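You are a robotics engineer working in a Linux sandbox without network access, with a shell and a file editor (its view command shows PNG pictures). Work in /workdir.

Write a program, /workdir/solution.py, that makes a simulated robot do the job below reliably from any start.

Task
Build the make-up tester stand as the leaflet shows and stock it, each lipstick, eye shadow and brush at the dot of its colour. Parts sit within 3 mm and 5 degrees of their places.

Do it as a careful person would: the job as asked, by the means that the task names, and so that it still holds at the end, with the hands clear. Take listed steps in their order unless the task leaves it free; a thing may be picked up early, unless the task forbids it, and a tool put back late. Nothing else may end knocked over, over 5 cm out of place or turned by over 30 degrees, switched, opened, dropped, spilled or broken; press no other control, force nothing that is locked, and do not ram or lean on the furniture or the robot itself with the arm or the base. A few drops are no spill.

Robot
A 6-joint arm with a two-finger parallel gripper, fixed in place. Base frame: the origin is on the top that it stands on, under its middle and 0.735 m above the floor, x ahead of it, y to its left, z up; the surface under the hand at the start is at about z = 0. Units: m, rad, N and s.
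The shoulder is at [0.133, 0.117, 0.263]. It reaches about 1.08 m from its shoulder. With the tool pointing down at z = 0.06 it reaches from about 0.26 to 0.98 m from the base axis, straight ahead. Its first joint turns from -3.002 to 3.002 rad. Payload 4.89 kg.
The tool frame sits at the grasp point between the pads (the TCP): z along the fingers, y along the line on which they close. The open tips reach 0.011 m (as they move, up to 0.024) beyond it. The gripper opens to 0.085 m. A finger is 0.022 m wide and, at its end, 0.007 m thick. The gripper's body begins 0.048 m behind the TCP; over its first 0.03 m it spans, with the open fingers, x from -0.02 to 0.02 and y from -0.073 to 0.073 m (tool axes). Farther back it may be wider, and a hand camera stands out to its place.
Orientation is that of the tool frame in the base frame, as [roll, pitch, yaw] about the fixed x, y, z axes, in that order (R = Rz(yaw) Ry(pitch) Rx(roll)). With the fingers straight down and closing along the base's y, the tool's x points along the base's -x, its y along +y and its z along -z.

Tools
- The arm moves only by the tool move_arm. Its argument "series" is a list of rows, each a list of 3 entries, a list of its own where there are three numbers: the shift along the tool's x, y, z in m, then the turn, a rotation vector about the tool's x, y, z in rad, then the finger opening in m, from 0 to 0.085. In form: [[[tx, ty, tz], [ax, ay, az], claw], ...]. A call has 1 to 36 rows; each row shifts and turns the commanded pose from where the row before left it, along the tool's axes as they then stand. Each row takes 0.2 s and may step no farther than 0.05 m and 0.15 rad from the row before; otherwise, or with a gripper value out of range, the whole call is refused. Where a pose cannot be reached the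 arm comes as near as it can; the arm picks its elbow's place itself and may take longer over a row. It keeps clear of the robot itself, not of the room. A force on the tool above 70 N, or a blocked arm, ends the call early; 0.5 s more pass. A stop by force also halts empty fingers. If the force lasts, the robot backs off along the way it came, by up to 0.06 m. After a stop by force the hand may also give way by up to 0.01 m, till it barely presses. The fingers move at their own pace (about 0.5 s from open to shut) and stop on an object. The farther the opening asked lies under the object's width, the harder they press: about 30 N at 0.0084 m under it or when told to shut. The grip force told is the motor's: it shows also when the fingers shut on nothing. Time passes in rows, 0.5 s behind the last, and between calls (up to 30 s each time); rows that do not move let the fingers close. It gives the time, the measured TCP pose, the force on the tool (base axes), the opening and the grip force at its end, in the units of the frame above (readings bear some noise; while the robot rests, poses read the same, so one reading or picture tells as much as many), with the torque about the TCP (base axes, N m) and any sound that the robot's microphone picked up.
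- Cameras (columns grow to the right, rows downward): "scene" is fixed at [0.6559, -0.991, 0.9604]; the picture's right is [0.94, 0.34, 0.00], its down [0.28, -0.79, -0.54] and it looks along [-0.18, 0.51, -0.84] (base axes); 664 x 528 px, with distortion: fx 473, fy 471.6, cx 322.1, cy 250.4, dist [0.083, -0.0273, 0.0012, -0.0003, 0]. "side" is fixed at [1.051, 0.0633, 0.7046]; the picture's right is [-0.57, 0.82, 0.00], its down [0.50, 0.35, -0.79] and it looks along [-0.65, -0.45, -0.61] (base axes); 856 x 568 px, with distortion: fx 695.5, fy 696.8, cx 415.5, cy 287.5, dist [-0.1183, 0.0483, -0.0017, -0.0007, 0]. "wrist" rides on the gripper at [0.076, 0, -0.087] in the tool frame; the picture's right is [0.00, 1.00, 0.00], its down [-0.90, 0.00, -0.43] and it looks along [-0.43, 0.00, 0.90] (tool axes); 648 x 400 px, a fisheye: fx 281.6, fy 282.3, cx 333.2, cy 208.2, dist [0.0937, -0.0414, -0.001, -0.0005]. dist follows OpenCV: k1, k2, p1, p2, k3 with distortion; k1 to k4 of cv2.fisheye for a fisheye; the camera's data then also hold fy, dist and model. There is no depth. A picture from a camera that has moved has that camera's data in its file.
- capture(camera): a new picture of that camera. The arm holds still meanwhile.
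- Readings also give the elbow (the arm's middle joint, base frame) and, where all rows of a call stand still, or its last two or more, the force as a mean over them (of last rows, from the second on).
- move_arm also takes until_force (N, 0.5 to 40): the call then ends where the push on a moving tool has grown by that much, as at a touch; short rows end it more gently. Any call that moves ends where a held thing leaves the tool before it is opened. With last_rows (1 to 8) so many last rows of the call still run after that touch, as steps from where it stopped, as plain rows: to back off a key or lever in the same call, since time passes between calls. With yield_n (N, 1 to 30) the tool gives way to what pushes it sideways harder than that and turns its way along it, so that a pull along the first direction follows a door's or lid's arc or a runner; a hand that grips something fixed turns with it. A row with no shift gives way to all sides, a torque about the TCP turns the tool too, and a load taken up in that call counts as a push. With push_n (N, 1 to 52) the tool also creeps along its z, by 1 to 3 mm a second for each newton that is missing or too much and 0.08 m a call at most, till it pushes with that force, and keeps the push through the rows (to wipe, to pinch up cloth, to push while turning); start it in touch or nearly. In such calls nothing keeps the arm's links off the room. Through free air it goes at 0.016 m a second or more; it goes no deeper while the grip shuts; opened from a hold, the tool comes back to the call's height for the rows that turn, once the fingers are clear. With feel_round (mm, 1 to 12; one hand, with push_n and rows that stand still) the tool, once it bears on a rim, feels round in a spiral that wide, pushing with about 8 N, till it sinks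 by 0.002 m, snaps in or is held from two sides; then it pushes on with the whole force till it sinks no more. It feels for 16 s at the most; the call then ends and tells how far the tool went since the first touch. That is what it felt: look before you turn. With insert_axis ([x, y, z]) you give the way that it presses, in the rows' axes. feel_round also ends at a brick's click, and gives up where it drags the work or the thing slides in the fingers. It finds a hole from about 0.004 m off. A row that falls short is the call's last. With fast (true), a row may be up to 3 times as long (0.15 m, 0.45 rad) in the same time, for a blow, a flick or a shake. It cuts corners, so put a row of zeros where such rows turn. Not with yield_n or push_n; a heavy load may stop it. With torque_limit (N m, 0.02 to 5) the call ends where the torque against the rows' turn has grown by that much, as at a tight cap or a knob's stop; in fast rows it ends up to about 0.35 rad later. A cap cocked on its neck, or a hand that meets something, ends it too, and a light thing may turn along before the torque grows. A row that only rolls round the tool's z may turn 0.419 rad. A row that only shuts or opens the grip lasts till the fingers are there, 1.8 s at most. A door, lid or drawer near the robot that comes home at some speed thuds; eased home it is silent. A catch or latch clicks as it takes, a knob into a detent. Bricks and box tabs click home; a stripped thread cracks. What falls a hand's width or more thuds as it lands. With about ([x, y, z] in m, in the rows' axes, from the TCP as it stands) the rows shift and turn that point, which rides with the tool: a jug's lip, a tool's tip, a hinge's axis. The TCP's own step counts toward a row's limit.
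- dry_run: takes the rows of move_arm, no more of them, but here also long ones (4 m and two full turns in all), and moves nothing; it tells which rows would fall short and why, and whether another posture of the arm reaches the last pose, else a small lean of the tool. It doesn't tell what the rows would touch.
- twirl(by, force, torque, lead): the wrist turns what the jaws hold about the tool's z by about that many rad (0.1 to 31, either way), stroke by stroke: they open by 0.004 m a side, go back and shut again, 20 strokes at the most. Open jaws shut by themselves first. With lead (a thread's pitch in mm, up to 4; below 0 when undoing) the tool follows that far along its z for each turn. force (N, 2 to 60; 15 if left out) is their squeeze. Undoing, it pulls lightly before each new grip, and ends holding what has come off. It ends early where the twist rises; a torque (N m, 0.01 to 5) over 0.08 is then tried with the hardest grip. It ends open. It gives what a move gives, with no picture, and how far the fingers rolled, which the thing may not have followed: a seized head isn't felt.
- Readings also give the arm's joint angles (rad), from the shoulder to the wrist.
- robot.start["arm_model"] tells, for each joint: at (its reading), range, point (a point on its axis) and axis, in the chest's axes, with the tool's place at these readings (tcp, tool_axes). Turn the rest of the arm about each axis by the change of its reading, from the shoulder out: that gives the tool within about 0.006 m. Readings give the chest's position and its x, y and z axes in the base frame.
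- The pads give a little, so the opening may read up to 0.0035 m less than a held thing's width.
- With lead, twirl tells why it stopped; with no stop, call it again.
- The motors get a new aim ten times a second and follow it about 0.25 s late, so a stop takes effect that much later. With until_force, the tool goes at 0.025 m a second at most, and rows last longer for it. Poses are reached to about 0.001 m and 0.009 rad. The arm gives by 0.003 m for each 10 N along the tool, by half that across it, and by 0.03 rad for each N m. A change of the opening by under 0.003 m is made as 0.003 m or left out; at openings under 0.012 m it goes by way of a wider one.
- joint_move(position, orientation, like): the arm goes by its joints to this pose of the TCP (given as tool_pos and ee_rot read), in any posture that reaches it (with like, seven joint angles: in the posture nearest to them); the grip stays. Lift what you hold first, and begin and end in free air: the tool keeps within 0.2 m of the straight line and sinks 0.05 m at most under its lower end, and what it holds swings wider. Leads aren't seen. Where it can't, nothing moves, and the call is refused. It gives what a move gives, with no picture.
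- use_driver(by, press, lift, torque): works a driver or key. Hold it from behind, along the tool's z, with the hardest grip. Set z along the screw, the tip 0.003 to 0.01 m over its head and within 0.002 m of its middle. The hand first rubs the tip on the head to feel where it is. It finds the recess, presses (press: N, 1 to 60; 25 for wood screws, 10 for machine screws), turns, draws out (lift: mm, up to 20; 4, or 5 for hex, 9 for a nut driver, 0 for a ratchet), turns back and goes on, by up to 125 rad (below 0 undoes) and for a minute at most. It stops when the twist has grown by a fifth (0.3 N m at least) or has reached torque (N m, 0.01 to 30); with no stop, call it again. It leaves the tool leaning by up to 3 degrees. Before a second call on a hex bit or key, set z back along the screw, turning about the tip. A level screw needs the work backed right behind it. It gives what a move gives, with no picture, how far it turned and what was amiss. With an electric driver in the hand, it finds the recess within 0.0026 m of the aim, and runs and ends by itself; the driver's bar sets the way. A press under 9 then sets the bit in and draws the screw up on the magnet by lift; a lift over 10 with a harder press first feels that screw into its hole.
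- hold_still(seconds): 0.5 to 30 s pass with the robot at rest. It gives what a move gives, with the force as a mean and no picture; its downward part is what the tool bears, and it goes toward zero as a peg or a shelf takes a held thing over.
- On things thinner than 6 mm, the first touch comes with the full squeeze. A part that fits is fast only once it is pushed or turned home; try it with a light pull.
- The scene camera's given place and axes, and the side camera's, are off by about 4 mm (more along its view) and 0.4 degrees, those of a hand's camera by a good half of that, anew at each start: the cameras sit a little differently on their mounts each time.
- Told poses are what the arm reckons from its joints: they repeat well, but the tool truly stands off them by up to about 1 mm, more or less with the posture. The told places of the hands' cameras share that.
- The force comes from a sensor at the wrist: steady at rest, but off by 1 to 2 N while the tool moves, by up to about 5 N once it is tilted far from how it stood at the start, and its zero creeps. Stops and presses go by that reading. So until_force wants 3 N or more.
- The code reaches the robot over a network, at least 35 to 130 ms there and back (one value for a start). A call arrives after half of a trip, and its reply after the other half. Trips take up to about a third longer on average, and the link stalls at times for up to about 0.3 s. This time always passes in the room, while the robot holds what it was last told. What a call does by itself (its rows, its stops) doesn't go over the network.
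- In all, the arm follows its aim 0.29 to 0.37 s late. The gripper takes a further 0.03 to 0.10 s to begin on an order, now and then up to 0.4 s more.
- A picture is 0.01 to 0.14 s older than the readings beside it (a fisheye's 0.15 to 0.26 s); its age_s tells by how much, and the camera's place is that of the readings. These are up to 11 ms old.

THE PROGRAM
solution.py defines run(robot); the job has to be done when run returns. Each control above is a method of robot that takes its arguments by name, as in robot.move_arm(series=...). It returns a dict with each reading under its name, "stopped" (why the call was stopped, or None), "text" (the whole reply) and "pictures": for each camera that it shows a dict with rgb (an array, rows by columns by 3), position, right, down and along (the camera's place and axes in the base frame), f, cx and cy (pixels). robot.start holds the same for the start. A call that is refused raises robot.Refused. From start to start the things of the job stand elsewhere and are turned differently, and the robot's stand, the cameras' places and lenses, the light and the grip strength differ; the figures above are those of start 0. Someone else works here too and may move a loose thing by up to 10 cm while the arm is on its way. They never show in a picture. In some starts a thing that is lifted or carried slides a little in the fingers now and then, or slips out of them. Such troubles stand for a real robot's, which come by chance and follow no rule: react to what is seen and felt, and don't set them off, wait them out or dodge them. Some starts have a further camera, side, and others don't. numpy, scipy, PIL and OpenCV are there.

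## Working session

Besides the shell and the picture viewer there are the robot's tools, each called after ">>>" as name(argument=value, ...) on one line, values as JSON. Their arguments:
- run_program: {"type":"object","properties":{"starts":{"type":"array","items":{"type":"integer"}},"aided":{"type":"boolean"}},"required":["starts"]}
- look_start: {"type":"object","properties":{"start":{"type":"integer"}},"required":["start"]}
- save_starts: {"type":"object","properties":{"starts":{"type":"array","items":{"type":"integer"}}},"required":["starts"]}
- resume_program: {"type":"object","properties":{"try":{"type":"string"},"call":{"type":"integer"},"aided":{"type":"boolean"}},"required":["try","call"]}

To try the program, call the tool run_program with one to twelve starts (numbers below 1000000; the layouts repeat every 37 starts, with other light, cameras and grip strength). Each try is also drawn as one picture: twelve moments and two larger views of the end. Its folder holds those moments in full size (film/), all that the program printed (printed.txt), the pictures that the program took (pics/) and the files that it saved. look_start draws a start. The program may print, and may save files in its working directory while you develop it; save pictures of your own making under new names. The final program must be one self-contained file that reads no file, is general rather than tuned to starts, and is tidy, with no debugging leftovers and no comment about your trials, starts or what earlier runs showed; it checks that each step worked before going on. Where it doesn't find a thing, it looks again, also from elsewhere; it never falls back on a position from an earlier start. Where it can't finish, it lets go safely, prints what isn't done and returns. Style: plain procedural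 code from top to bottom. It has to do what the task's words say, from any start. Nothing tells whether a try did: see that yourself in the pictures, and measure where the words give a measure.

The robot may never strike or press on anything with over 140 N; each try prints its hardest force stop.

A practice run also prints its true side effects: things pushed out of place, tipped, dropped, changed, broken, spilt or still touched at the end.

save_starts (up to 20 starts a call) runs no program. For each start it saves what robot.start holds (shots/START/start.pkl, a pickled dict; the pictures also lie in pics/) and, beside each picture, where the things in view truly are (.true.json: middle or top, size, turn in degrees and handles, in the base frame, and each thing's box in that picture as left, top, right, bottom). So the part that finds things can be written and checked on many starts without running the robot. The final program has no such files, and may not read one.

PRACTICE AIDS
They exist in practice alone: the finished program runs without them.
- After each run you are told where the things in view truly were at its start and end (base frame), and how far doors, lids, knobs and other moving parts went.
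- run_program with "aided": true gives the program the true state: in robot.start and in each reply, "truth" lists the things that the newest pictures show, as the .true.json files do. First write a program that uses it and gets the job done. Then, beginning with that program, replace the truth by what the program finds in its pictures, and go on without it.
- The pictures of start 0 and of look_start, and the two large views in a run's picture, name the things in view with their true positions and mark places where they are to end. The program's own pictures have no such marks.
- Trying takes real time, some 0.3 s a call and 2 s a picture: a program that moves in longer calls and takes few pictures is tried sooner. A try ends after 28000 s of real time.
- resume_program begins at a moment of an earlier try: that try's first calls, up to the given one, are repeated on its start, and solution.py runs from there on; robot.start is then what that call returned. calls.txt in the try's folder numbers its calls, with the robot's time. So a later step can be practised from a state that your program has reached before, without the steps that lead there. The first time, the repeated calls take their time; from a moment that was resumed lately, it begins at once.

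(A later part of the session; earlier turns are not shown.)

```bash
cd /workdir; cat src/j_work.py
```

```text
# ------------------------------------------------------------------ taking a part

def seat_of(job, part):
    """Where a part belongs, given how the things that are to hold it stand."""
    pose = job.base.pose @ part.seat
    if part.kind == "lipstick":
        holes = carried(job.riser.pose, np.outer(RISER_HOLES, X * MM))
        pose[:2, 3] = holes[length(holes - pose[:3, 3]).argmin(), :2]
    if part.kind in ("mirror", "header"):
        left, right = (carried(post.pose, Z * 0.13) for post in job.posts)
        pose = upright(*(left + right)[:2] / 2, pose[2, 3], np.arctan2(right[1] - left[1], right[0] - left[0]))
    return pose


def depth_of(part):
    return GRIPS[part.kind][4] * MM


def side_view(job, pose, point):
    """A picture of a point with the hand turned as at a pose, but from another side than from there; or None."""
    ahead = length(point - carried(pose, job.camera[:3, 3]))
    places = [pose @ pose_of((x * (ahead + back), y * (ahead + back), -back)) for back in (0.03, 0.06, 0.09, 0.13)
              for x, y in ((-0.3, 0.4), (-0.3, -0.4), (0, 0.5), (0, -0.5), (-0.5, 0))]
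    free = room(places, job.gap, obstacles(job), load_blocks(job))
    for place in [place for place, gap in zip(places, free) if gap > 0.012 and within_easy_reach(place)][:4]:
        if travel(job, place):
            return snapshot(job)
    return view_from_above(job, point, 0.26)


def plan_detour(job, part):
    """A plan to set a part down where one has been taken from, so that it can go from there to its seat; or None.

    It is turned on the table; a bar that lies on its side is stood on its end.
    """
    pose, world, plans = part.pose, obstacles(job, [part])[1:], []
    rest = part.rests[2] if part.kind in BARS and not is_upright(pose) else pose
    rest = shifted(rest, -middle_of(part, rest) * (1, 1, 0) - Z * bottom_of(placed(rest, part.shape.blocks)))
    yaws = np.arange(0, 6.28, np.pi / 6 if part.period or not is_upright(pose) else 7)
    targets = np.array([upright(*place[:2], 0.004, yaw) @ rest for place in job.vacated for yaw in yaws]).reshape(-1, 4, 4)
    free = clearance(placed(targets, part.shape.blocks), world, 0.06)
    for target in targets[np.argsort(-free, kind="stable")][:min(48, (free > 0.02).sum())]:
        plan = plan_carry(job, part, target, 0)
        part.pose = target
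        onward = plan and plan_carry(job, part, seat_of(job, part), depth_of(part))
        part.pose = pose
        if onward:
            plans.append((plan.cost + onward.cost, plan))
            if plans[-1][0] < 1.5 + 0.3 * len(plans):
                break
    return min(plans, key=lambda pair: pair[0])[1] if plans else None


def choose_plan(job, part):
    """The plan to carry a part to its seat, or else to a better place to take it from; or None."""
    plan = plan_carry(job, part, seat_of(job, part), depth_of(part))
    if plan is not None:
        plan.direct = True
    elif part.kind not in HOLDERS or not is_upright(part.pose):
        plan = plan_detour(job, part)
        note("detour", plan is not None)
    return plan


def come_near(job, part):
    """Bring the open hand to just before a part and measure the part from there. Returns the plan, or None."""
    views = []
    for _ in range(4):
        plan, expected = choose_plan(job, part), middle_of(part)
        if plan is None:
            note("no plan")
            part.pose = None
            return None
        start = backed(part.pose @ plan.tool, stand_off(part, np.eye(4), plan.tool))
        job.gap = plan.opening if views else max(plan.opening, 0.05)
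        if views and not travel(job, start):
            note("no way")
            part.failed_grips.append(plan.grip)
            return None
        views = views[:1] + [snapshot(job) if views else side_view(job, start, expected)]
        if views[-1] is None or not confirm(job, views[-1:], part) or len(views) > 1 and not confirm(job, views, part):
            part.pose = None
            return None
        check_neighbours(job, views[-1:], part)
        if len(views) > 1 and length(middle_of(part) - expected) < 0.004:
            note("plan", part.name, plan.cost, np.degrees(angle_between(plan.tool[:3, 2], -Z)), plan.tool[:3, 3] * 1000, plan.opening, "at", part.pose[:3, 3] * 1000, part.pose[:2, 2])
            return plan
    return None


def take(job, part, plan):
    """Close in on a part, grip it and lift it clear; says whether it is in the hand."""
    grip, start = part.pose @ plan.tool, job.hand
    move(job, [backed(grip, stand_off(part, np.eye(4), plan.tool))])
    unloaded = job.reading["wrist_force"][2]
    stop = move(job, [backed(grip, 0.004)], until_force=5) or move(job, [grip], until_force=5)
    if not stop:
        move(job, gap=plan.width - SQUEEZE, rest=4)
    note("grip", stop, (inverse(grip) @ job.hand)[:3, 3] * 1000, job.reading["finger_gap"], job.reading["grasp_force"], job.reading["wrist_force"])
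    if not stop and holds(job) and -0.0045 < job.reading["finger_gap"] - plan.width < 0.0025:
        hold, grip = inverse(job.hand) @ part.pose, job.hand
        job.load, job.hold = part, shifted(hold, -Y * carried(hold, plan.tool[:3, 3])[1])
        way_out = part.pose[:3, 2] if is_upright(part.pose) else Z
        move(job, [shifted(grip, way_out * GRIPS[part.kind][3] * MM)], step=0.008, rest=3)
        note("lifted", job.reading["finger_gap"], job.reading["wrist_force"][2] - unloaded)
        if holds(job) and unloaded - job.reading["wrist_force"][2] < 3.2:
            job.vacated += [middle_of(part)] * (part.kind not in HOLDERS)
            return True
        if holds(job):
            move(job, [grip], until_force=10)
        else:
            start = shifted(job.hand, Z * 0.01)
        job.load = None
    move(job, gap=max(plan.opening, job.reading["finger_gap"] + 0.006 * holds(job)), rest=3)
    move(job, [start], step=0.015)
    part.pose, part.lost = None, True
    part.failed_grips.append(plan.grip)
    return False


# ------------------------------------------------------------------ setting a part in its place

SEARCH = np.vstack([np.zeros((2, 3)), circle(4) * 0.0015, circle(6) * 0.003])


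def measure_hold(job, view, hold):
    """Measure how the part sits in the fingers, near the expected hold; it may have turned between the pads."""
    part, across = job.load, job.hand[:3, 1]
    job.hold, view.load = hold, NOTHING
    if part.kind != "mirror":
        axes = np.array([unit(np.cross(across, Z)), across, Z]).T
        kept, turned = (fit_shape([view], part.shape, job.hand @ hold, [0.001, 0.001, 1e-4, 0.004, swing, 0.004],
                                  axes=axes, pivot=inverse(hold)[:3, 3], reaches=reaches)
                        for swing, reaches in ((0.004, (6, 4, 3, 2, 2)), (0.08, (24, 16, 10, 6, 4, 3, 2, 2))))
        for f in (kept, turned):
            note("hold", (f.pose - job.hand @ hold)[:3, 3] @ axes * 1000, np.degrees(turn_of(f.pose[:3, :3] @ (job.hand @ hold)[:3, :3].T) @ axes), f.share, f.support)
        job.hold = inverse(job.hand) @ (turned if turned.share > max(kept.share + 0.2, 0.55) else kept).pose
    view.load = placed(job.hand, load_blocks(job))


def measure_hosts(job, views, part):
    """Measure the base and whatever else is to hold a part; says whether the base is where it was."""
    hosts = [job.base] + {"lipstick": [job.riser], "mirror": job.posts, "header": job.posts}.get(part.kind, [])
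    for host in hosts:
        screens = screens_for(job, host)
        lean, shift = (0.02, 0.0005) if host.kind == "post" else (1e-4, 0.003)
        fit = fit_shape(views, host.shape, host.pose, [shift, shift, 1e-4, lean, lean, 0.015], screens,
                        reaches=(8, 5, 3, 2, 2))
        note("host", host.name, (fit.pose - host.pose)[:3, 3] * 1000, np.degrees(turn_of(fit.pose[:3, :3] @ host.pose[:3, :3].T)), fit.share, fit.support)
        if fit.share > 0.35:
            settle(job, host, fit.pose)
        elif host is job.base and (fit.share > 0 or part.kind != "lipstick"):
            return False
    return True


def find_base(job):
    """Find the base again, together with what is built on it."""
    stand, place = make_stand(job.base, [part for part in job.parts if part.done]), job.base.pose[:3, 3]
    for distance in (0.36, 0.45):
        if stand.pose is None:
            find_things(job, views_of(job, place, distance), [stand], place, 0.25)
    if stand.pose is None:
        find_from_afar(job, stand)
    settle(job, job.base, stand.pose)


def held_over(job, seat, height):
    """The hand's pose at which the part in it is this high over a seat."""
    return shifted(seat, Z * height) @ inverse(job.hold)


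def height_over(job, seat):
    return (job.hand @ job.hold)[2, 3] - seat[2, 3]


def carry_over(job, seat, height):
    """Carry the part to over a place, if there is room high enough for it to have slid down in the fingers."""
    goals = (held_over(job, seat, height + spare) for spare in (0.032, 0.022, 0.012))
    return any(within_easy_reach(goal) and travel(job, goal) for goal in goals)


def aim(job, part, plan, hold):
    """Carry the part over its seat and measure both from there; returns the seat, or None."""
    for _ in range(3):
        seat, views = seat_of(job, part) @ plan.spin, []
        for side in (-1, 1) if part.kind in ("mirror", "header") else ():
            if travel(job, held_over(job, seat, depth_of(part) + 0.014) @ pose_of((-0.09, side * 0.045, -0.05))):
                views.append(snapshot(job))
        if not carry_over(job, seat, depth_of(part)):
            return None
        view = snapshot(job)
        measure_hold(job, view, hold)
        if measure_hosts(job, views + [view], part):
            return seat_of(job, part) @ plan.spin
        find_base(job)
    return None


def lower(job, seat, force, least=-0.008):
    """Lower the part towards a seat until it bears; returns how far it is still above the seat."""
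    stop = move(job, [held_over(job, seat, least)], until_force=force)
    note("touch", force, bool(stop), (inverse(seat) @ job.hand @ job.hold)[:3, 3] * 1000, job.reading["wrist_force"], job.reading["ft_torque"])
    return height_over(job, seat)


def lead_in(job, seat, depth):
    """Lower the part into a seat, with a firmer push once it is past the rim; returns how far it is still above it."""
    if not move(job, [held_over(job, seat, depth + 0.008)], until_force=4):
        move(job, [held_over(job, seat, depth + 0.004)], until_force=4)
    left = height_over(job, seat) if job.reading["stopped"] else lower(job, seat, 4)
    if 0.0015 < left < depth - 0.0012:
        left = lower(job, shifted(job.hand @ job.hold, -Z * left), 12)
    return left


def feel_slide(job, seat, depth):
    """Set the part on the rim beside its seat and lift it again; returns how far it has slid down in the fingers."""
    sides = [shifted(seat, job.hand[:3, 1] * (way, way, 0)) for way in (0.0055, -0.0055)]
    free = room([held_over(job, side, depth) for side in sides], job.reading["finger_gap"], obstacles(job))
    move(job, [held_over(job, sides[free.argmax()], height_over(job, seat))])
    slide = lower(job, sides[free.argmax()], 4, depth - 0.002) - depth + 0.0005
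    move(job, [shifted(job.hand, Z * 0.012)], step=0.008, rest=4)
    note("slide", slide * 1000)
    return slide


def insert(job, part, plan):
    """Lead the part into its seat, trying round about if it meets the rim; says whether it is down on the floor.

    The mirror goes in so deep that a slide in the fingers cannot be mistaken for a touch on the rim.
    """
    depth, hold, deep = depth_of(part), job.hold, part.kind == "mirror"
    seat = aim(job, part, plan, hold)
    for offset in SEARCH:
        if seat is None or not holds(job):
            return False
        left = lead_in(job, shifted(seat, offset), depth)
        if not holds(job) or -0.005 < left < (0.04 if deep else min(depth - 0.0025, 0.004)):
            return holds(job)
        move(job, [shifted(job.hand, Z * max(0.006, np.clip(left, 0, 0.035) + depth + 0.005 - left))], step=0.008, rest=4)
        slide = left - depth if deep or not holds(job) else feel_slide(job, seat, depth)
        hold = shifted(hold, -slide * job.hand[2, :3]) if slide > 0.003 else hold
        view = snapshot(job)
        measure_hold(job, view, hold)
        seat = seat_of(job, part) @ plan.spin if measure_hosts(job, [view], part) else aim(job, part, plan, hold)
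    return False


def let_go(job, opening):
    """Open the fingers a little and draw them back from the part."""
    part = job.load
    settle(job, part, job.hand @ job.hold)
    away = stand_off(part, part.pose, job.hand)
    move(job, gap=opening, rest=4)
    job.load = None
    move(job, [backed(job.hand, away)], step=0.012)


def note_drop(job):
    """The part has left the fingers: it is to be looked for under the hand."""
    part, job.load = job.load, None
    part.last, part.pose, part.lost = job.hand @ job.hold, None, True
    note("DROP", part.name, part.last[:3, 3])
    move(job, [shifted(job.hand, Z * 0.02)])


def set_down(job, place, opening):
    """Set the part in the hand down at a place, or else where it is."""
    depth = GRIPS[job.load.kind][3] * MM - 0.01
    if not carry_over(job, place, depth):
        place = shifted(job.hand @ job.hold, -Z * lowest(job, job.hand))
    if holds(job):
        lead_in(job, place, depth)
        let_go(job, opening)
    else:
        note_drop(job)


# ------------------------------------------------------------------ checking a step

def fit_in_seat(job, views, part, pose):
    """Fit a part that is near a pose in its seat. A brush's glossy handle mirrors the base, so it is left out."""
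    screens = np.vstack([screens_for(job, part)] + [placed(pose, [rod(12, (0, 76))])] * (part.kind == "brush"))
    fit = fit_shape(views, part.shape, pose, [0.001, 0.001, 0.002, 0.01, 0.01, 0.01 if part.period else 1e-4], screens,
                    reaches=(4, 3, 2, 2))
    fit.proof = colour_proof(views, part, fit.pose, screens)
    fit.score = (fit.share + 0.25 * fit.proof) * (fit.support > 0.08)
    return fit


def sits(job, views, part):
    """Whether the pictures show a part down in its seat; if so, that is noted."""
    seat = seat_of(job, part)
    fit = fit_in_seat(job, views, part, seat)
    off, tilt = middle_of(part, fit.pose) - middle_of(part, seat), apart(seat, fit.pose)[1]
    note("sits?", part.name, off * 1000, np.degrees(tilt), fit.proof, fit.share, fit.support)
    part.seen = fit.score > 0.5 and np.abs(off).max() < 0.0025 and tilt < 0.06
    if part.seen:
        settle(job, part, seat)
    return part.seen


def leans(job, views, part):
    """Whether the pictures show a brush leaning on the rim of its hole; if so, its pose is noted."""
    poses = [seat_of(job, part) @ pose_of(axes=turn(way * 0.07)) for way in circle(10)]
    fit = max((fit_in_seat(job, views, part, pose) for pose in poses), key=lambda fit: fit.score)
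    note("leans?", part.name, fit.pose[:3, 2], fit.score)
    if fit.score > 0.55:
        settle(job, part, fit.pose)
    return fit.score > 0.55


def check_seat(job, part, views):
    """Look whether a part that was felt to be home sits in its seat; if it is seen elsewhere, it is no longer done."""
    for distance in (None, 0.22, 0.28):
        views = views_of(job, middle_of(part), distance) if distance else views
        if not measure_hosts(job, views, part):
            find_base(job)
        if sits(job, views, part):
            return True
    seat, part.done, part.lost = seat_of(job, part), False, True
    if not (part.kind == "brush" and leans(job, views, part) or confirm(job, views, part)):
        part.pose = None
        look_over(job, seat[:3, 3])
    if part.pose is None or length(middle_of(part) - middle_of(part, seat)) < 0.0025 and is_upright(part.pose):
        note("unseen", part.name, part.pose is None)
        part.done = True
        settle(job, part, seat)
    return part.done


def put_in(job, part):
    """Find a part, take it, set it in its seat and look at it there; it is tried again if any of this fails."""
    for _ in range(6):
        if part.pose is None:
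            survey(job, [part])
            if part.pose is not None and part.kind in BARS and part.lost:
                find_right_side(job, part)
        if part.done or part.pose is None:
            return
        plan = come_near(job, part)
        if plan is None or not take(job, part, plan):
            continue
        if plan.direct and insert(job, part, plan):
            part.done = True
            let_go(job, plan.release)
            views = [snapshot(job), side_view(job, job.hand, middle_of(part))]
            check_seat(job, part, [view for view in views if view is not None])
        elif not holds(job):
            note_drop(job)
        elif plan.direct:
            part.failed_grips.append(plan.grip)
            set_down(job, part.last, plan.opening)
        else:
            set_down(job, plan.target @ plan.spin, plan.release)
```

```bash
cd /workdir; cat src/a_head.py src/b_blocks.py src/b_shapes.py src/c_things.py
```

```text
"""Build the make-up tester stand and stock it.

The steps follow the leaflet: riser, lipsticks, eye shadows, posts, mirror, header, brushes.
Every part is found in the hand camera's pictures, looked at again just before it is gripped,
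measured in the fingers, felt into its seat and then looked at once more.

Lengths are in metres, except in the tables of shapes, which are in millimetres.
A pose is a 4 x 4 matrix in the robot's base frame. A part's origin is the middle of its foot.
"""
from itertools import groupby, islice, permutations, product
from types import SimpleNamespace

import cv2
import numpy as np
from scipy.optimize import least_squares, linear_sum_assignment
from scipy.spatial.transform import Rotation

MM = 0.001
X, Y, Z = np.eye(3)


# ------------------------------------------------------------------ geometry

def turn(vector):
    return cv2.Rodrigues(np.array(vector, float))[0]


def turn_of(matrix):
    return Rotation.from_matrix(matrix).as_rotvec()


def pose_of(position=(0, 0, 0), axes=np.eye(3)):
    pose = np.eye(4)
    pose[:3, :3] = axes
    pose[:3, 3] = position
    return pose


def upright(x, y, z, yaw=0.0):
    return pose_of((x, y, z), turn(Z * yaw))


def shifted(pose, shift):
    return pose_of(pose[:3, 3] + shift, pose[:3, :3])


def inverse(pose):
    return pose_of(-pose[:3, 3] @ pose[:3, :3], pose[:3, :3].T)


def carried(pose, points):
    return np.asarray(points) @ pose[:3, :3].T + pose[:3, 3]


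def yaw_of(pose):
    return np.arctan2(pose[1, 0], pose[0, 0])


def length(vectors):
    return np.linalg.norm(vectors, axis=-1)


def unit(vectors):
    return vectors / np.maximum(length(vectors), 1e-12)[..., None]


def wrapped(angle, period=2 * np.pi):
    return (angle + period / 2) % period - period / 2


def angle_between(a, b):
    return np.arccos(np.clip(unit(a) @ unit(b), -1, 1))


def circle(count):
    """Unit vectors all round the z axis."""
    angles = (np.arange(count) + 0.5) * 2 * np.pi / count
    return np.stack([np.cos(angles), np.sin(angles), 0 * angles], 1)

# ------------------------------------------------------------------ blocks
# A block is [middle, nine numbers of its axes, half sizes, radius of the edges along its z].

NOTHING = np.empty((0, 16))


def block(x, y, z, radius=0.0):
    """A block from its spans in millimetres; a single number stands for a span about zero."""
    spans = np.array([(-s / 2, s / 2) if np.isscalar(s) else sorted(s) for s in (x, y, z)], float) * MM
    return np.r_[spans.mean(1), np.eye(3).ravel(), np.ptp(spans, axis=1) / 2, radius * MM]


def rod(width, z):
    return block(width, width, z, width / 2)


def block_parts(blocks):
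    """Middle, axes, the half sizes without the rounding, and the radius."""
    axes = blocks[..., 3:12].reshape(blocks.shape[:-1] + (3, 3))
    return blocks[..., :3], axes, blocks[..., 12:15] - blocks[..., 15:] * (1, 1, 0), blocks[..., 15:]


def placed(pose, blocks):
    """Blocks carried to a pose, or to each of many poses."""
    pose, blocks = np.asarray(pose)[..., None, :, :], np.asarray(blocks)
    middles = (pose[..., :3, :3] @ blocks[:, :3, None])[..., 0] + pose[..., :3, 3]
    axes = (pose[..., :3, :3] @ block_parts(blocks)[1]).reshape(middles.shape[:-1] + (9,))
    return np.concatenate([middles, axes, np.broadcast_to(blocks[:, 12:], middles.shape[:-1] + (4,))], -1)


def extent(blocks, ways):
    """How far blocks reach out from their middles in some directions."""
    _, axes, core, radius = block_parts(blocks)
    local = np.abs(ways @ axes)
    return (local * core[..., None, :]).sum(-1) + radius * np.hypot(local[..., 0], local[..., 1])


def bottom_of(blocks):
    return (blocks[:, 2] - extent(blocks, Z[None])[:, 0]).min()


def nearest_in(blocks, points):
    middle, axes, core, radius = block_parts(blocks)
    local = ((points - middle)[..., None, :] @ axes)[..., 0, :]
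    inside = np.clip(local, -core, core)
    over = (local - inside) * (1, 1, 0)
    return middle + (axes @ (inside + unit(over) * np.minimum(length(over)[..., None], radius))[..., None])[..., 0]


def block_points(blocks, step):
    """Points all over the faces of some blocks."""
    points = []
    for b in blocks:
        spans = [np.linspace(-h, h, int(np.ceil(2 * h / step)) + 1) for h in b[12:15]]
        grid = np.stack(np.meshgrid(*spans), -1).reshape(-1, 3)
        grid = grid[(np.abs(grid) > b[12:15] - 1e-9).any(1)]
        points.append(nearest_in(b, b[:3] + grid @ block_parts(b)[1].T))
    return np.vstack(points)


def clearance(first, second, most=0.03):
    """For each of several sets of blocks, its least distance from the blocks of the second; negative if they meet."""
    apart_boxes = (np.abs(first[..., :, None, :3] - second[..., None, :, :3])
                   - extent(first, np.eye(3))[..., :, None, :] - extent(second, np.eye(3))[..., None, :, :])
    which, i, j = np.nonzero(apart_boxes.max(-1) < most)
    a, b = first[which, i], second[j] if second.ndim == 2 else second[which, j]
    sides_a, sides_b = (block_parts(s)[1].swapaxes(1, 2) for s in (a, b))
    ways, on_a = [sides_a, sides_b, np.cross(sides_a[:, :, None], sides_b[:, None]).reshape(-1, 9, 3)], a[:, :3]
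    for _ in range(3):
        on_b = nearest_in(b, on_a)
        on_a = nearest_in(a, on_b)
        ways.append((on_a - on_b)[:, None])
    ways = np.concatenate(ways, 1)
    ways = np.where(length(ways)[..., None] > 1e-6, unit(ways), Z)
    gaps = np.abs(np.einsum("pwi,pi->pw", ways, a[:, :3] - b[:, :3])) - extent(a, ways) - extent(b, ways)
    least = np.full(len(first), most)
    np.minimum.at(least, which, gaps.max(1, initial=-1))
    return least


def hidden_by(blocks, points, eye, grow=0.0):
    """Which points lie in or behind some blocks as seen from the eye."""
    blocks, hidden, ways = np.reshape(blocks, (-1, 16)), np.zeros(len(points), bool), eye - points
    share = np.clip(((blocks[:, :3] - eye) @ -ways.T) / (ways ** 2).sum(1), 0, 1)
    miss = ((blocks[:, :3] - eye) ** 2).sum(1)[:, None] + share * (share * (ways ** 2).sum(1)
                                                                   + 2 * (blocks[:, :3] - eye) @ ways.T)
    i, j = np.nonzero(miss < (length(blocks[:, 12:15])[:, None] + 0.002) ** 2)
    middle, axes, core, _ = block_parts(blocks[i])
    start, way = (((v[:, None] @ axes)[:, 0]) for v in (points[j] - middle, ways[j]))
    way[np.abs(way) < 1e-9] = 1e-9
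    half = blocks[i, 12:15] + grow
    enter, leave = np.sort([(-half - start) / way, (half - start) / way], 0)
    flat = (way[:, :2] ** 2).sum(1)
    near = -(start * way)[:, :2].sum(1) / flat
    chord = np.sqrt(np.maximum(near ** 2 - ((start[:, :2] ** 2).sum(1) - half[:, 0] ** 2) / flat, 0))
    is_round = core[:, :2].max(1) < 1e-9
    enter[is_round, :2], leave[is_round, :2] = (near - chord)[is_round, None], (near + chord)[is_round, None]
    hidden[j[np.maximum(enter.max(1), 0) < np.minimum(leave.min(1), 1)]] = True
    return hidden



# ------------------------------------------------------------------ shapes
# An edge point is [place, direction, normal of one face, normal of the other face].

def line_edge(a, b, face, other, step=3.0):
    a, b = np.array(a, float), np.array(b, float)
    count = max(2, int(length(b - a) / step))
    share = (np.arange(count)[:, None] + 0.75) / (count + 0.5)
    return np.hstack([(a + share * (b - a)) * MM, np.tile(np.r_[unit(b - a), face, other], (count, 1))])


def ring_edge(x, y, z, radius, face=Z, outward=False, count=20):
    out = circle(count)
    faces = np.tile(face, (count, 1)) * 1.0
    return np.hstack([(out * radius + (x, y, z)) * MM, np.cross(Z, out), faces, out if outward else faces])


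def rim_edge(corners, z, step=3.0, face=Z):
    """The outline of a figure on a level face."""
    pairs = zip(corners, corners[1:] + corners[:1])
    return np.vstack([line_edge((*a, z), (*b, z), face, face, step) for a, b in pairs])


def rectangle(x, y, long, wide):
    return [(x + i * long / 2, y + j * wide / 2) for i, j in ((-1, -1), (1, -1), (1, 1), (-1, 1))]


def box_edges(long, wide, high, step=4.0, least=8):
    half, middle, edges = np.array([long, wide, high]) / 2, Z * high / 2, []
    for along, first, second in ((X, Y, Z), (Y, Z, X), (Z, X, Y)):
        reach = along * (half - 1.0)
        for i in (-1, 1):
            for j in (-1, 1):
                at = middle + (i * first + j * second) * half
                edges.append(line_edge(at - reach, at + reach, i * first, j * second,
                                       min(step, 2 * length(reach) / least)))
    return np.vstack(edges)


def shape_of(blocks, edges, profile=(), balls=(), opaque=None):
    """A round thing's profile holds stretches of (height, radius), its balls are (height, radius, half length).

    The opaque blocks hide the shape's own edges.
    """
    return SimpleNamespace(blocks=np.array(blocks), edges=np.vstack(edges), profile=profile, balls=np.array(balls) * MM,
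                           opaque=np.array(blocks if opaque is None else opaque))


# The base, seen from its front: x to the right, y to the back.
BASE_TOP = 22.5
WELL_FLOOR = 16.5
ROW_X = -22.0
RISER_HOLES = [-82.5 + 33 * i for i in range(6)]
WELLS = [(-102.0 + 51 * i, -56.0) for i in range(5)]
LIPSTICK_DOTS = [(ROW_X + x, -19.0) for x in RISER_HOLES]
POST_HOLES = [(ROW_X - 82, 63.0), (ROW_X + 82, 63.0)]
BRUSH_HOLES = [(110.0, -10.0), (110.0, 26.0), (110.0, 62.0)]
BRUSH_DOTS = [(125.5, y) for _, y in BRUSH_HOLES]


def base_shape():
    edges = [ring_edge(x, y, BASE_TOP, 6.1) for x, y in LIPSTICK_DOTS]
    edges += [ring_edge(x, y, WELL_FLOOR, 7.8) for x, y in WELLS[:4]]
    edges += [ring_edge(x, y, BASE_TOP, 4.8) for x, y in BRUSH_DOTS]
    edges += [ring_edge(x, y, BASE_TOP, 5.4) for x, y in BRUSH_HOLES]
    edges += [rim_edge(rectangle(x, y, 18.2, 14), BASE_TOP, 2.0) for x, y in POST_HOLES]
    return shape_of([block(270, 164, (0, BASE_TOP), 10)], edges, opaque=NOTHING)


def riser_shape():
    edges = [ring_edge(x, 0, 27.5, 9.5, count=24) for x in RISER_HOLES] + [box_edges(200, 30, 27.2)]
    return shape_of([block(200, 30, (0, 28))], edges)


def lipstick_shape():
    edges = [ring_edge(0, 0, 0, 8.7, -Z, True), ring_edge(0, 0, 40.3, 8.7, Z, True),
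             ring_edge(0, 0, 40.3, 7.2, 0 * Z, True), ring_edge(0, 0, 52.4, 7.2, Z, True),
             ring_edge(0, 0, 52.4, 5.8, 0 * Z, True)]
    profile = [[(1, 8.7), (39, 8.7)], [(41, 7.2), (52, 7.2)], [(53, 5.8), (61, 5.8)]]
    case = [rod(18, (0, 40)), rod(14.6, (40, 52.5))]
    return shape_of(case + [rod(12, (52.5, 68)), rod(7, (68, 72))], edges, profile, [(61.5, 5.8, 10.1)],
                    case + [rod(12, (52.5, 65))])


def shadow_shape():
    edges = [ring_edge(0, 0, 0, 18, -Z, True, 36), ring_edge(0, 0, 17.2, 18, Z, True, 48),
             ring_edge(0, 0, 17.6, 15.2, count=48)]
    return shape_of([rod(36, (0, 18))], edges, [[(1, 18), (16.5, 18)]])


def post_shape():
    side = [(9, -6.8), (9, -2.8), (4, -2.8), (4, 2.8), (9, 2.8), (9, 6.8)]
    edges = [rim_edge(side + [(-x, -y) for x, y in side], 134.7, 1.0)]
    for i, j in product((-1, 1), (-1, 1)):
        edges += [line_edge((9 * i, 6.8 * j, 2), (9 * i, 6.8 * j, 132), X * i, Y * j, 4.0),
                  line_edge((9 * i, 2.8 * j, 0), (9 * i, 6.8 * j, 0), -Z, X * i, 1.0),
                  line_edge((0, 6.8 * j, 0), (9 * i, 6.8 * j, 0), -Z, Y * j, 2.0)]
    return shape_of([block(18, 14, (0, 135))], edges)


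def mirror_shape():
    return shape_of([block(154, 4, (0, 103))], [box_edges(154, 3.6, 103)])


def header_shape():
    sockets = [rim_edge(rectangle(x, 0, 18.6, 14.4), 0, 2.0, -Z) for x in (-82, 82)]
    return shape_of([block(200, 23, (0, 31))], [box_edges(200, 23, 30.8, 5.0, 14)] + sockets)


def brush_shape(ferrule, head, half, tall):
    """A handle, a ferrule that widens to this width, and a head of this width and half length."""
    edges = [ring_edge(0, 0, 0, 5.1, -Z, True, 16), ring_edge(0, 0, 81.2, 5.1, 0 * Z, True, 16),
             ring_edge(0, 0, 101.5, ferrule / 2, 0 * Z, True, 16)]
    profile = [[(1, 5.1), (80, 5.1)], [(82, 5.1), (100.5, ferrule / 2)],
               [(102.5, ferrule / 2 + 0.2), (tall - half - 3, 0.465 * head)]]
    stem = [rod(10.3, (0, 84)), rod(ferrule, (84, 102))]
    return shape_of(stem + [rod(0.75 * head, (102, tall)), rod(head, (107, tall - 6))], edges, profile,
                    [(tall - half, head / 2, half)], stem + [rod(0.8 * head, (tall - 1.6 * half, tall - 0.4 * half))])


HOLDERS = {"post": [block(28, 28, (-4, 21))], "brush": [rod(34, (-4, 21))], "mirror": [block(110, 20, (-4, 18))]}


def tip_reach(gap):
    """How far the finger tips stand out beyond the TCP at this opening."""
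    return 0.011 + np.sqrt(0.0575 ** 2 - (gap / 2 - 0.0055) ** 2) - 0.044


def hand_blocks(gap):
    """The hand in the tool frame. The two pads come first."""
    side, tip = gap / 2 / MM, tip_reach(gap) / MM
    knuckle = 64 + 0.25 * side
    blocks = [block(22, (s * side, s * (side + 7.5)), (tip - 37.5, tip)) for s in (-1, 1)]
    for s in (-1, 1):
        blocks += [block(15, (s * (side + 5), s * (side + 13)), (tip - 38, tip - 16)),
                   block(27, (s * (side + 1), s * (side + 31)), (tip - 56, tip - 37)),
                   block(38, (s * (0.5 * side + 6), s * (0.5 * (side + 31 + knuckle))), (tip - 72, tip - 50))]
    return np.array(blocks + [block(40, 2 * knuckle, (-98, -58)), block(40, 56, (-60, -48)), rod(82, (-298, -86)),
                              block((36, 98), 30, (-127, -84)), block((-60, -36), 38, (-127, -80))])


# The leaflet's frame lies in its sheet: x along the lower edge, z up the sheet, y to its back.
LEAFLET_LEAN = pose_of(axes=turn(-X * np.radians(30)))


def leaflet_shape():
    def frame(x0, x1, z0, z1):
        corners = [(x0, 0, z0), (x1, 0, z0), (x1, 0, z1), (x0, 0, z1)]
        return [line_edge(a, b, -Y, -Y, 6.0) for a, b in zip(corners, corners[1:] + corners[:1])]

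    edges = frame(-210, 210, 3, 303) + frame(45, 159, 14, 80) + frame(51, 134, 67, 77) + frame(51, 134, 45, 58)
    foot = placed(inverse(LEAFLET_LEAN), [block(422, (2, 200), (0, 4))])
    return shape_of([block(422, (0, 4), (0, 305)), foot[0]], edges, opaque=NOTHING)


# ------------------------------------------------------------------ the things of the job

LIPSTICK_COLOURS = {"beige": [(222, 178, 128), (242, 196, 168)], "pink": [(234, 144, 148), (244, 168, 180)],
                    "orange": [(236, 136, 88), (250, 162, 140)], "red": [(202, 62, 45), (238, 80, 78)],
                    "purple": [(140, 84, 112), (195, 90, 164)], "brown": [(122, 90, 60), (172, 108, 80)]}
SHADOW_COLOURS = {"blue": (150, 186, 246), "teal": (125, 243, 238), "green": (190, 243, 140),
                  "yellow": (248, 228, 178), "grey": (243, 236, 232)}
BRUSH_COLOURS = {"eye": (64, 106, 160), "blush": (214, 134, 150), "bronzer": (40, 33, 29)}
BRUSH_SIZES = {"eye": (10, 10.4, 6.4, 114.5), "blush": (12.4, 17.6, 10, 125), "bronzer": (14.4, 24.6, 14, 134)}
HOLE, GOLD, HAIR = (11, 5, 4), (140, 98, 43), (148, 110, 85)
SALMON, PAPER = (240, 182, 168), (240, 234, 218)
DARK_LINE = None
BARS = ("riser", "header")


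def spots(colour, width, points):
    """Points of a thing that show a colour, in patches of about this width."""
    return SimpleNamespace(colour=colour, width=width * MM, points=np.array(points, float).reshape(-1, 3) * MM)


def on_axis(*heights):
    return [(0, 0, z) for z in heights]


def resting(shape, axes):
    """The pose in which a shape lies on the ground at the origin when it is turned like this."""
    return pose_of(-Z * bottom_of(placed(pose_of(axes=axes), shape.blocks)), axes)


def make_thing(name, kind, shape, looks, period, falls=(), seat=None):
    """The period is the turn about its z axis that leaves the thing the same; 0 for a round thing."""
    return SimpleNamespace(name=name, kind=kind, shape=shape, looks=looks, period=period, seat=seat,
                           rests=[np.eye(4)] + [resting(shape, axes) for axes in falls],
                           points=block_points(shape.blocks, 0.007), pose=None, last=None, holder=NOTHING,
                           members=[], shades=None, failed_grips=[], lost=False, done=False, seen=False)


def make_leaflet():
    discs = [(80, 115, 175), (60, 155, 140), (110, 155, 60), (222, 182, 62)]
    looks = [spots(c, 15, (59 + 21.5 * i, 0, 24)) for i, c in enumerate(discs)]
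    looks += [spots((218, 145, 112), 12, [(x, 0, 72) for x in (58, 80, 105, 128)]),
              spots((85, 70, 55), 14, [(-70, 0, 237), (-40, 0, 231), (55, 0, 51), (130, 0, 51)]),
              spots((125, 122, 112), 25, [(x, 0, 286) for x in range(-185, 135, 40)]),
              spots(PAPER, 200, [(x, 0, z) for x in (-180, -20, 20, 185) for z in (25, 70)]
                    + [(x, 0, 300) for x in (-190, -100, 0, 100, 190)])]
    leaflet = make_thing("leaflet", "leaflet", leaflet_shape(), looks, 2 * np.pi)
    leaflet.rests = [LEAFLET_LEAN]
    return leaflet


def make_base():
    wells = [(135, 175, 235), (110, 228, 222), (178, 225, 125), (244, 215, 150)]
    dots = [(240, 205, 175), (246, 175, 185), (248, 165, 120), (240, 115, 110), (180, 115, 175), (175, 130, 105)]
    looks = [spots(c, 15, (*at, WELL_FLOOR)) for c, at in zip(wells, WELLS)]
    looks += [spots(c, 12, (*at, BASE_TOP)) for c, at in zip(dots, LIPSTICK_DOTS)]
    looks += [spots((125, 118, 105), 14, [(*at, BASE_TOP) for at in POST_HOLES + BRUSH_HOLES]),
              spots(PAPER, 200, [(x, y, BASE_TOP) for x in (-128, 90) for y in (-30, 40, 74)])]
    return make_thing("base", "base", base_shape(), looks, 2 * np.pi)


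def make_stand(base, built):
    """The base with some parts built on it, as one thing."""
    stand = make_base()
    stand.members = [base] + built
    for part in built:
        stand.shape.edges = np.vstack([stand.shape.edges, part.shape.edges + np.r_[part.seat[:3, 3], np.zeros(9)]])
        stand.shape.opaque = np.vstack([stand.shape.opaque, placed(part.seat, part.shape.opaque)])
        for i, at in enumerate(WELLS[:4]):
            if length(part.seat[:2, 3] / MM - at) < 1:
                stand.looks[i] = spots(part.looks[0].colour, 30, carried(part.seat, part.looks[0].points) / MM)
    return stand


def make_parts():
    """The parts in the leaflet's order, each with its seat in the base's frame."""
    def seat(at, height):
        return upright(at[0] * MM, at[1] * MM, height * MM)

    side, face = turn(Y * np.pi / 2), turn(X * np.pi / 2)
    looks = [spots(HOLE, 19, [(x + dx, 0, 26) for x in np.roll(RISER_HOLES, 3) for dx in (0, -3, 3)])]
    parts = [make_thing("riser", "riser", riser_shape(), looks, np.pi, [face, side], seat((ROW_X, 8), 16.8))]
    for (name, (case, stick)), x in zip(LIPSTICK_COLOURS.items(), RISER_HOLES):
        looks = [spots(case, 17, on_axis(20, 5, 12, 28, 35)), spots(stick, 12, on_axis(56, 60, 64, 69))]
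        parts.append(make_thing(name + " lipstick", "lipstick", lipstick_shape(), looks, 0, [side],
                                seat((ROW_X + x, 8), 30)))
    for (name, colour), at in zip(SHADOW_COLOURS.items(), WELLS):
        looks = [spots(colour, 30, np.vstack([np.zeros(3), circle(6) * 11]) + Z * 18),
                 spots(DARK_LINE, 4, circle(12) * 16.7 + Z * 16)]
        parts.append(make_thing(name + " eye shadow", "shadow", shadow_shape(), looks, 0, seat=seat(at, 17)))
    for name, at in zip(("left post", "right post"), POST_HOLES):
        looks = [spots(GOLD, 18, on_axis(80, 32, 45, 60, 95, 110, 122, 130))]
        parts.append(make_thing(name, "post", post_shape(), looks, np.pi, [side, face], seat(at, 4.8)))
    parts.append(make_thing("mirror", "mirror", mirror_shape(), [], np.pi, seat=seat((ROW_X, 63), BASE_TOP)))
    looks = [spots(SALMON, 22, [(0, 0, 16)] + [(x, y, z) for x in (-93, -60, -25, 25, 60, 93)
                                               for y, z in ((-7, 10), (7, 10), (0, 25))])]
    parts.append(make_thing("header", "header", header_shape(), looks, np.pi, [face, side], seat((ROW_X, 63), 128.3)))
    for (name, colour), at in zip(BRUSH_COLOURS.items(), BRUSH_HOLES):
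        _, head, _, tall = size = BRUSH_SIZES[name]
        looks = [spots(colour, 11, on_axis(55, 30, 42, 66, 76)), spots(HAIR, head, on_axis(106, tall - 7))]
        parts.append(make_thing(name + " brush", "brush", brush_shape(*size), looks, 0, [side], seat(at, 5)))
    return parts
```

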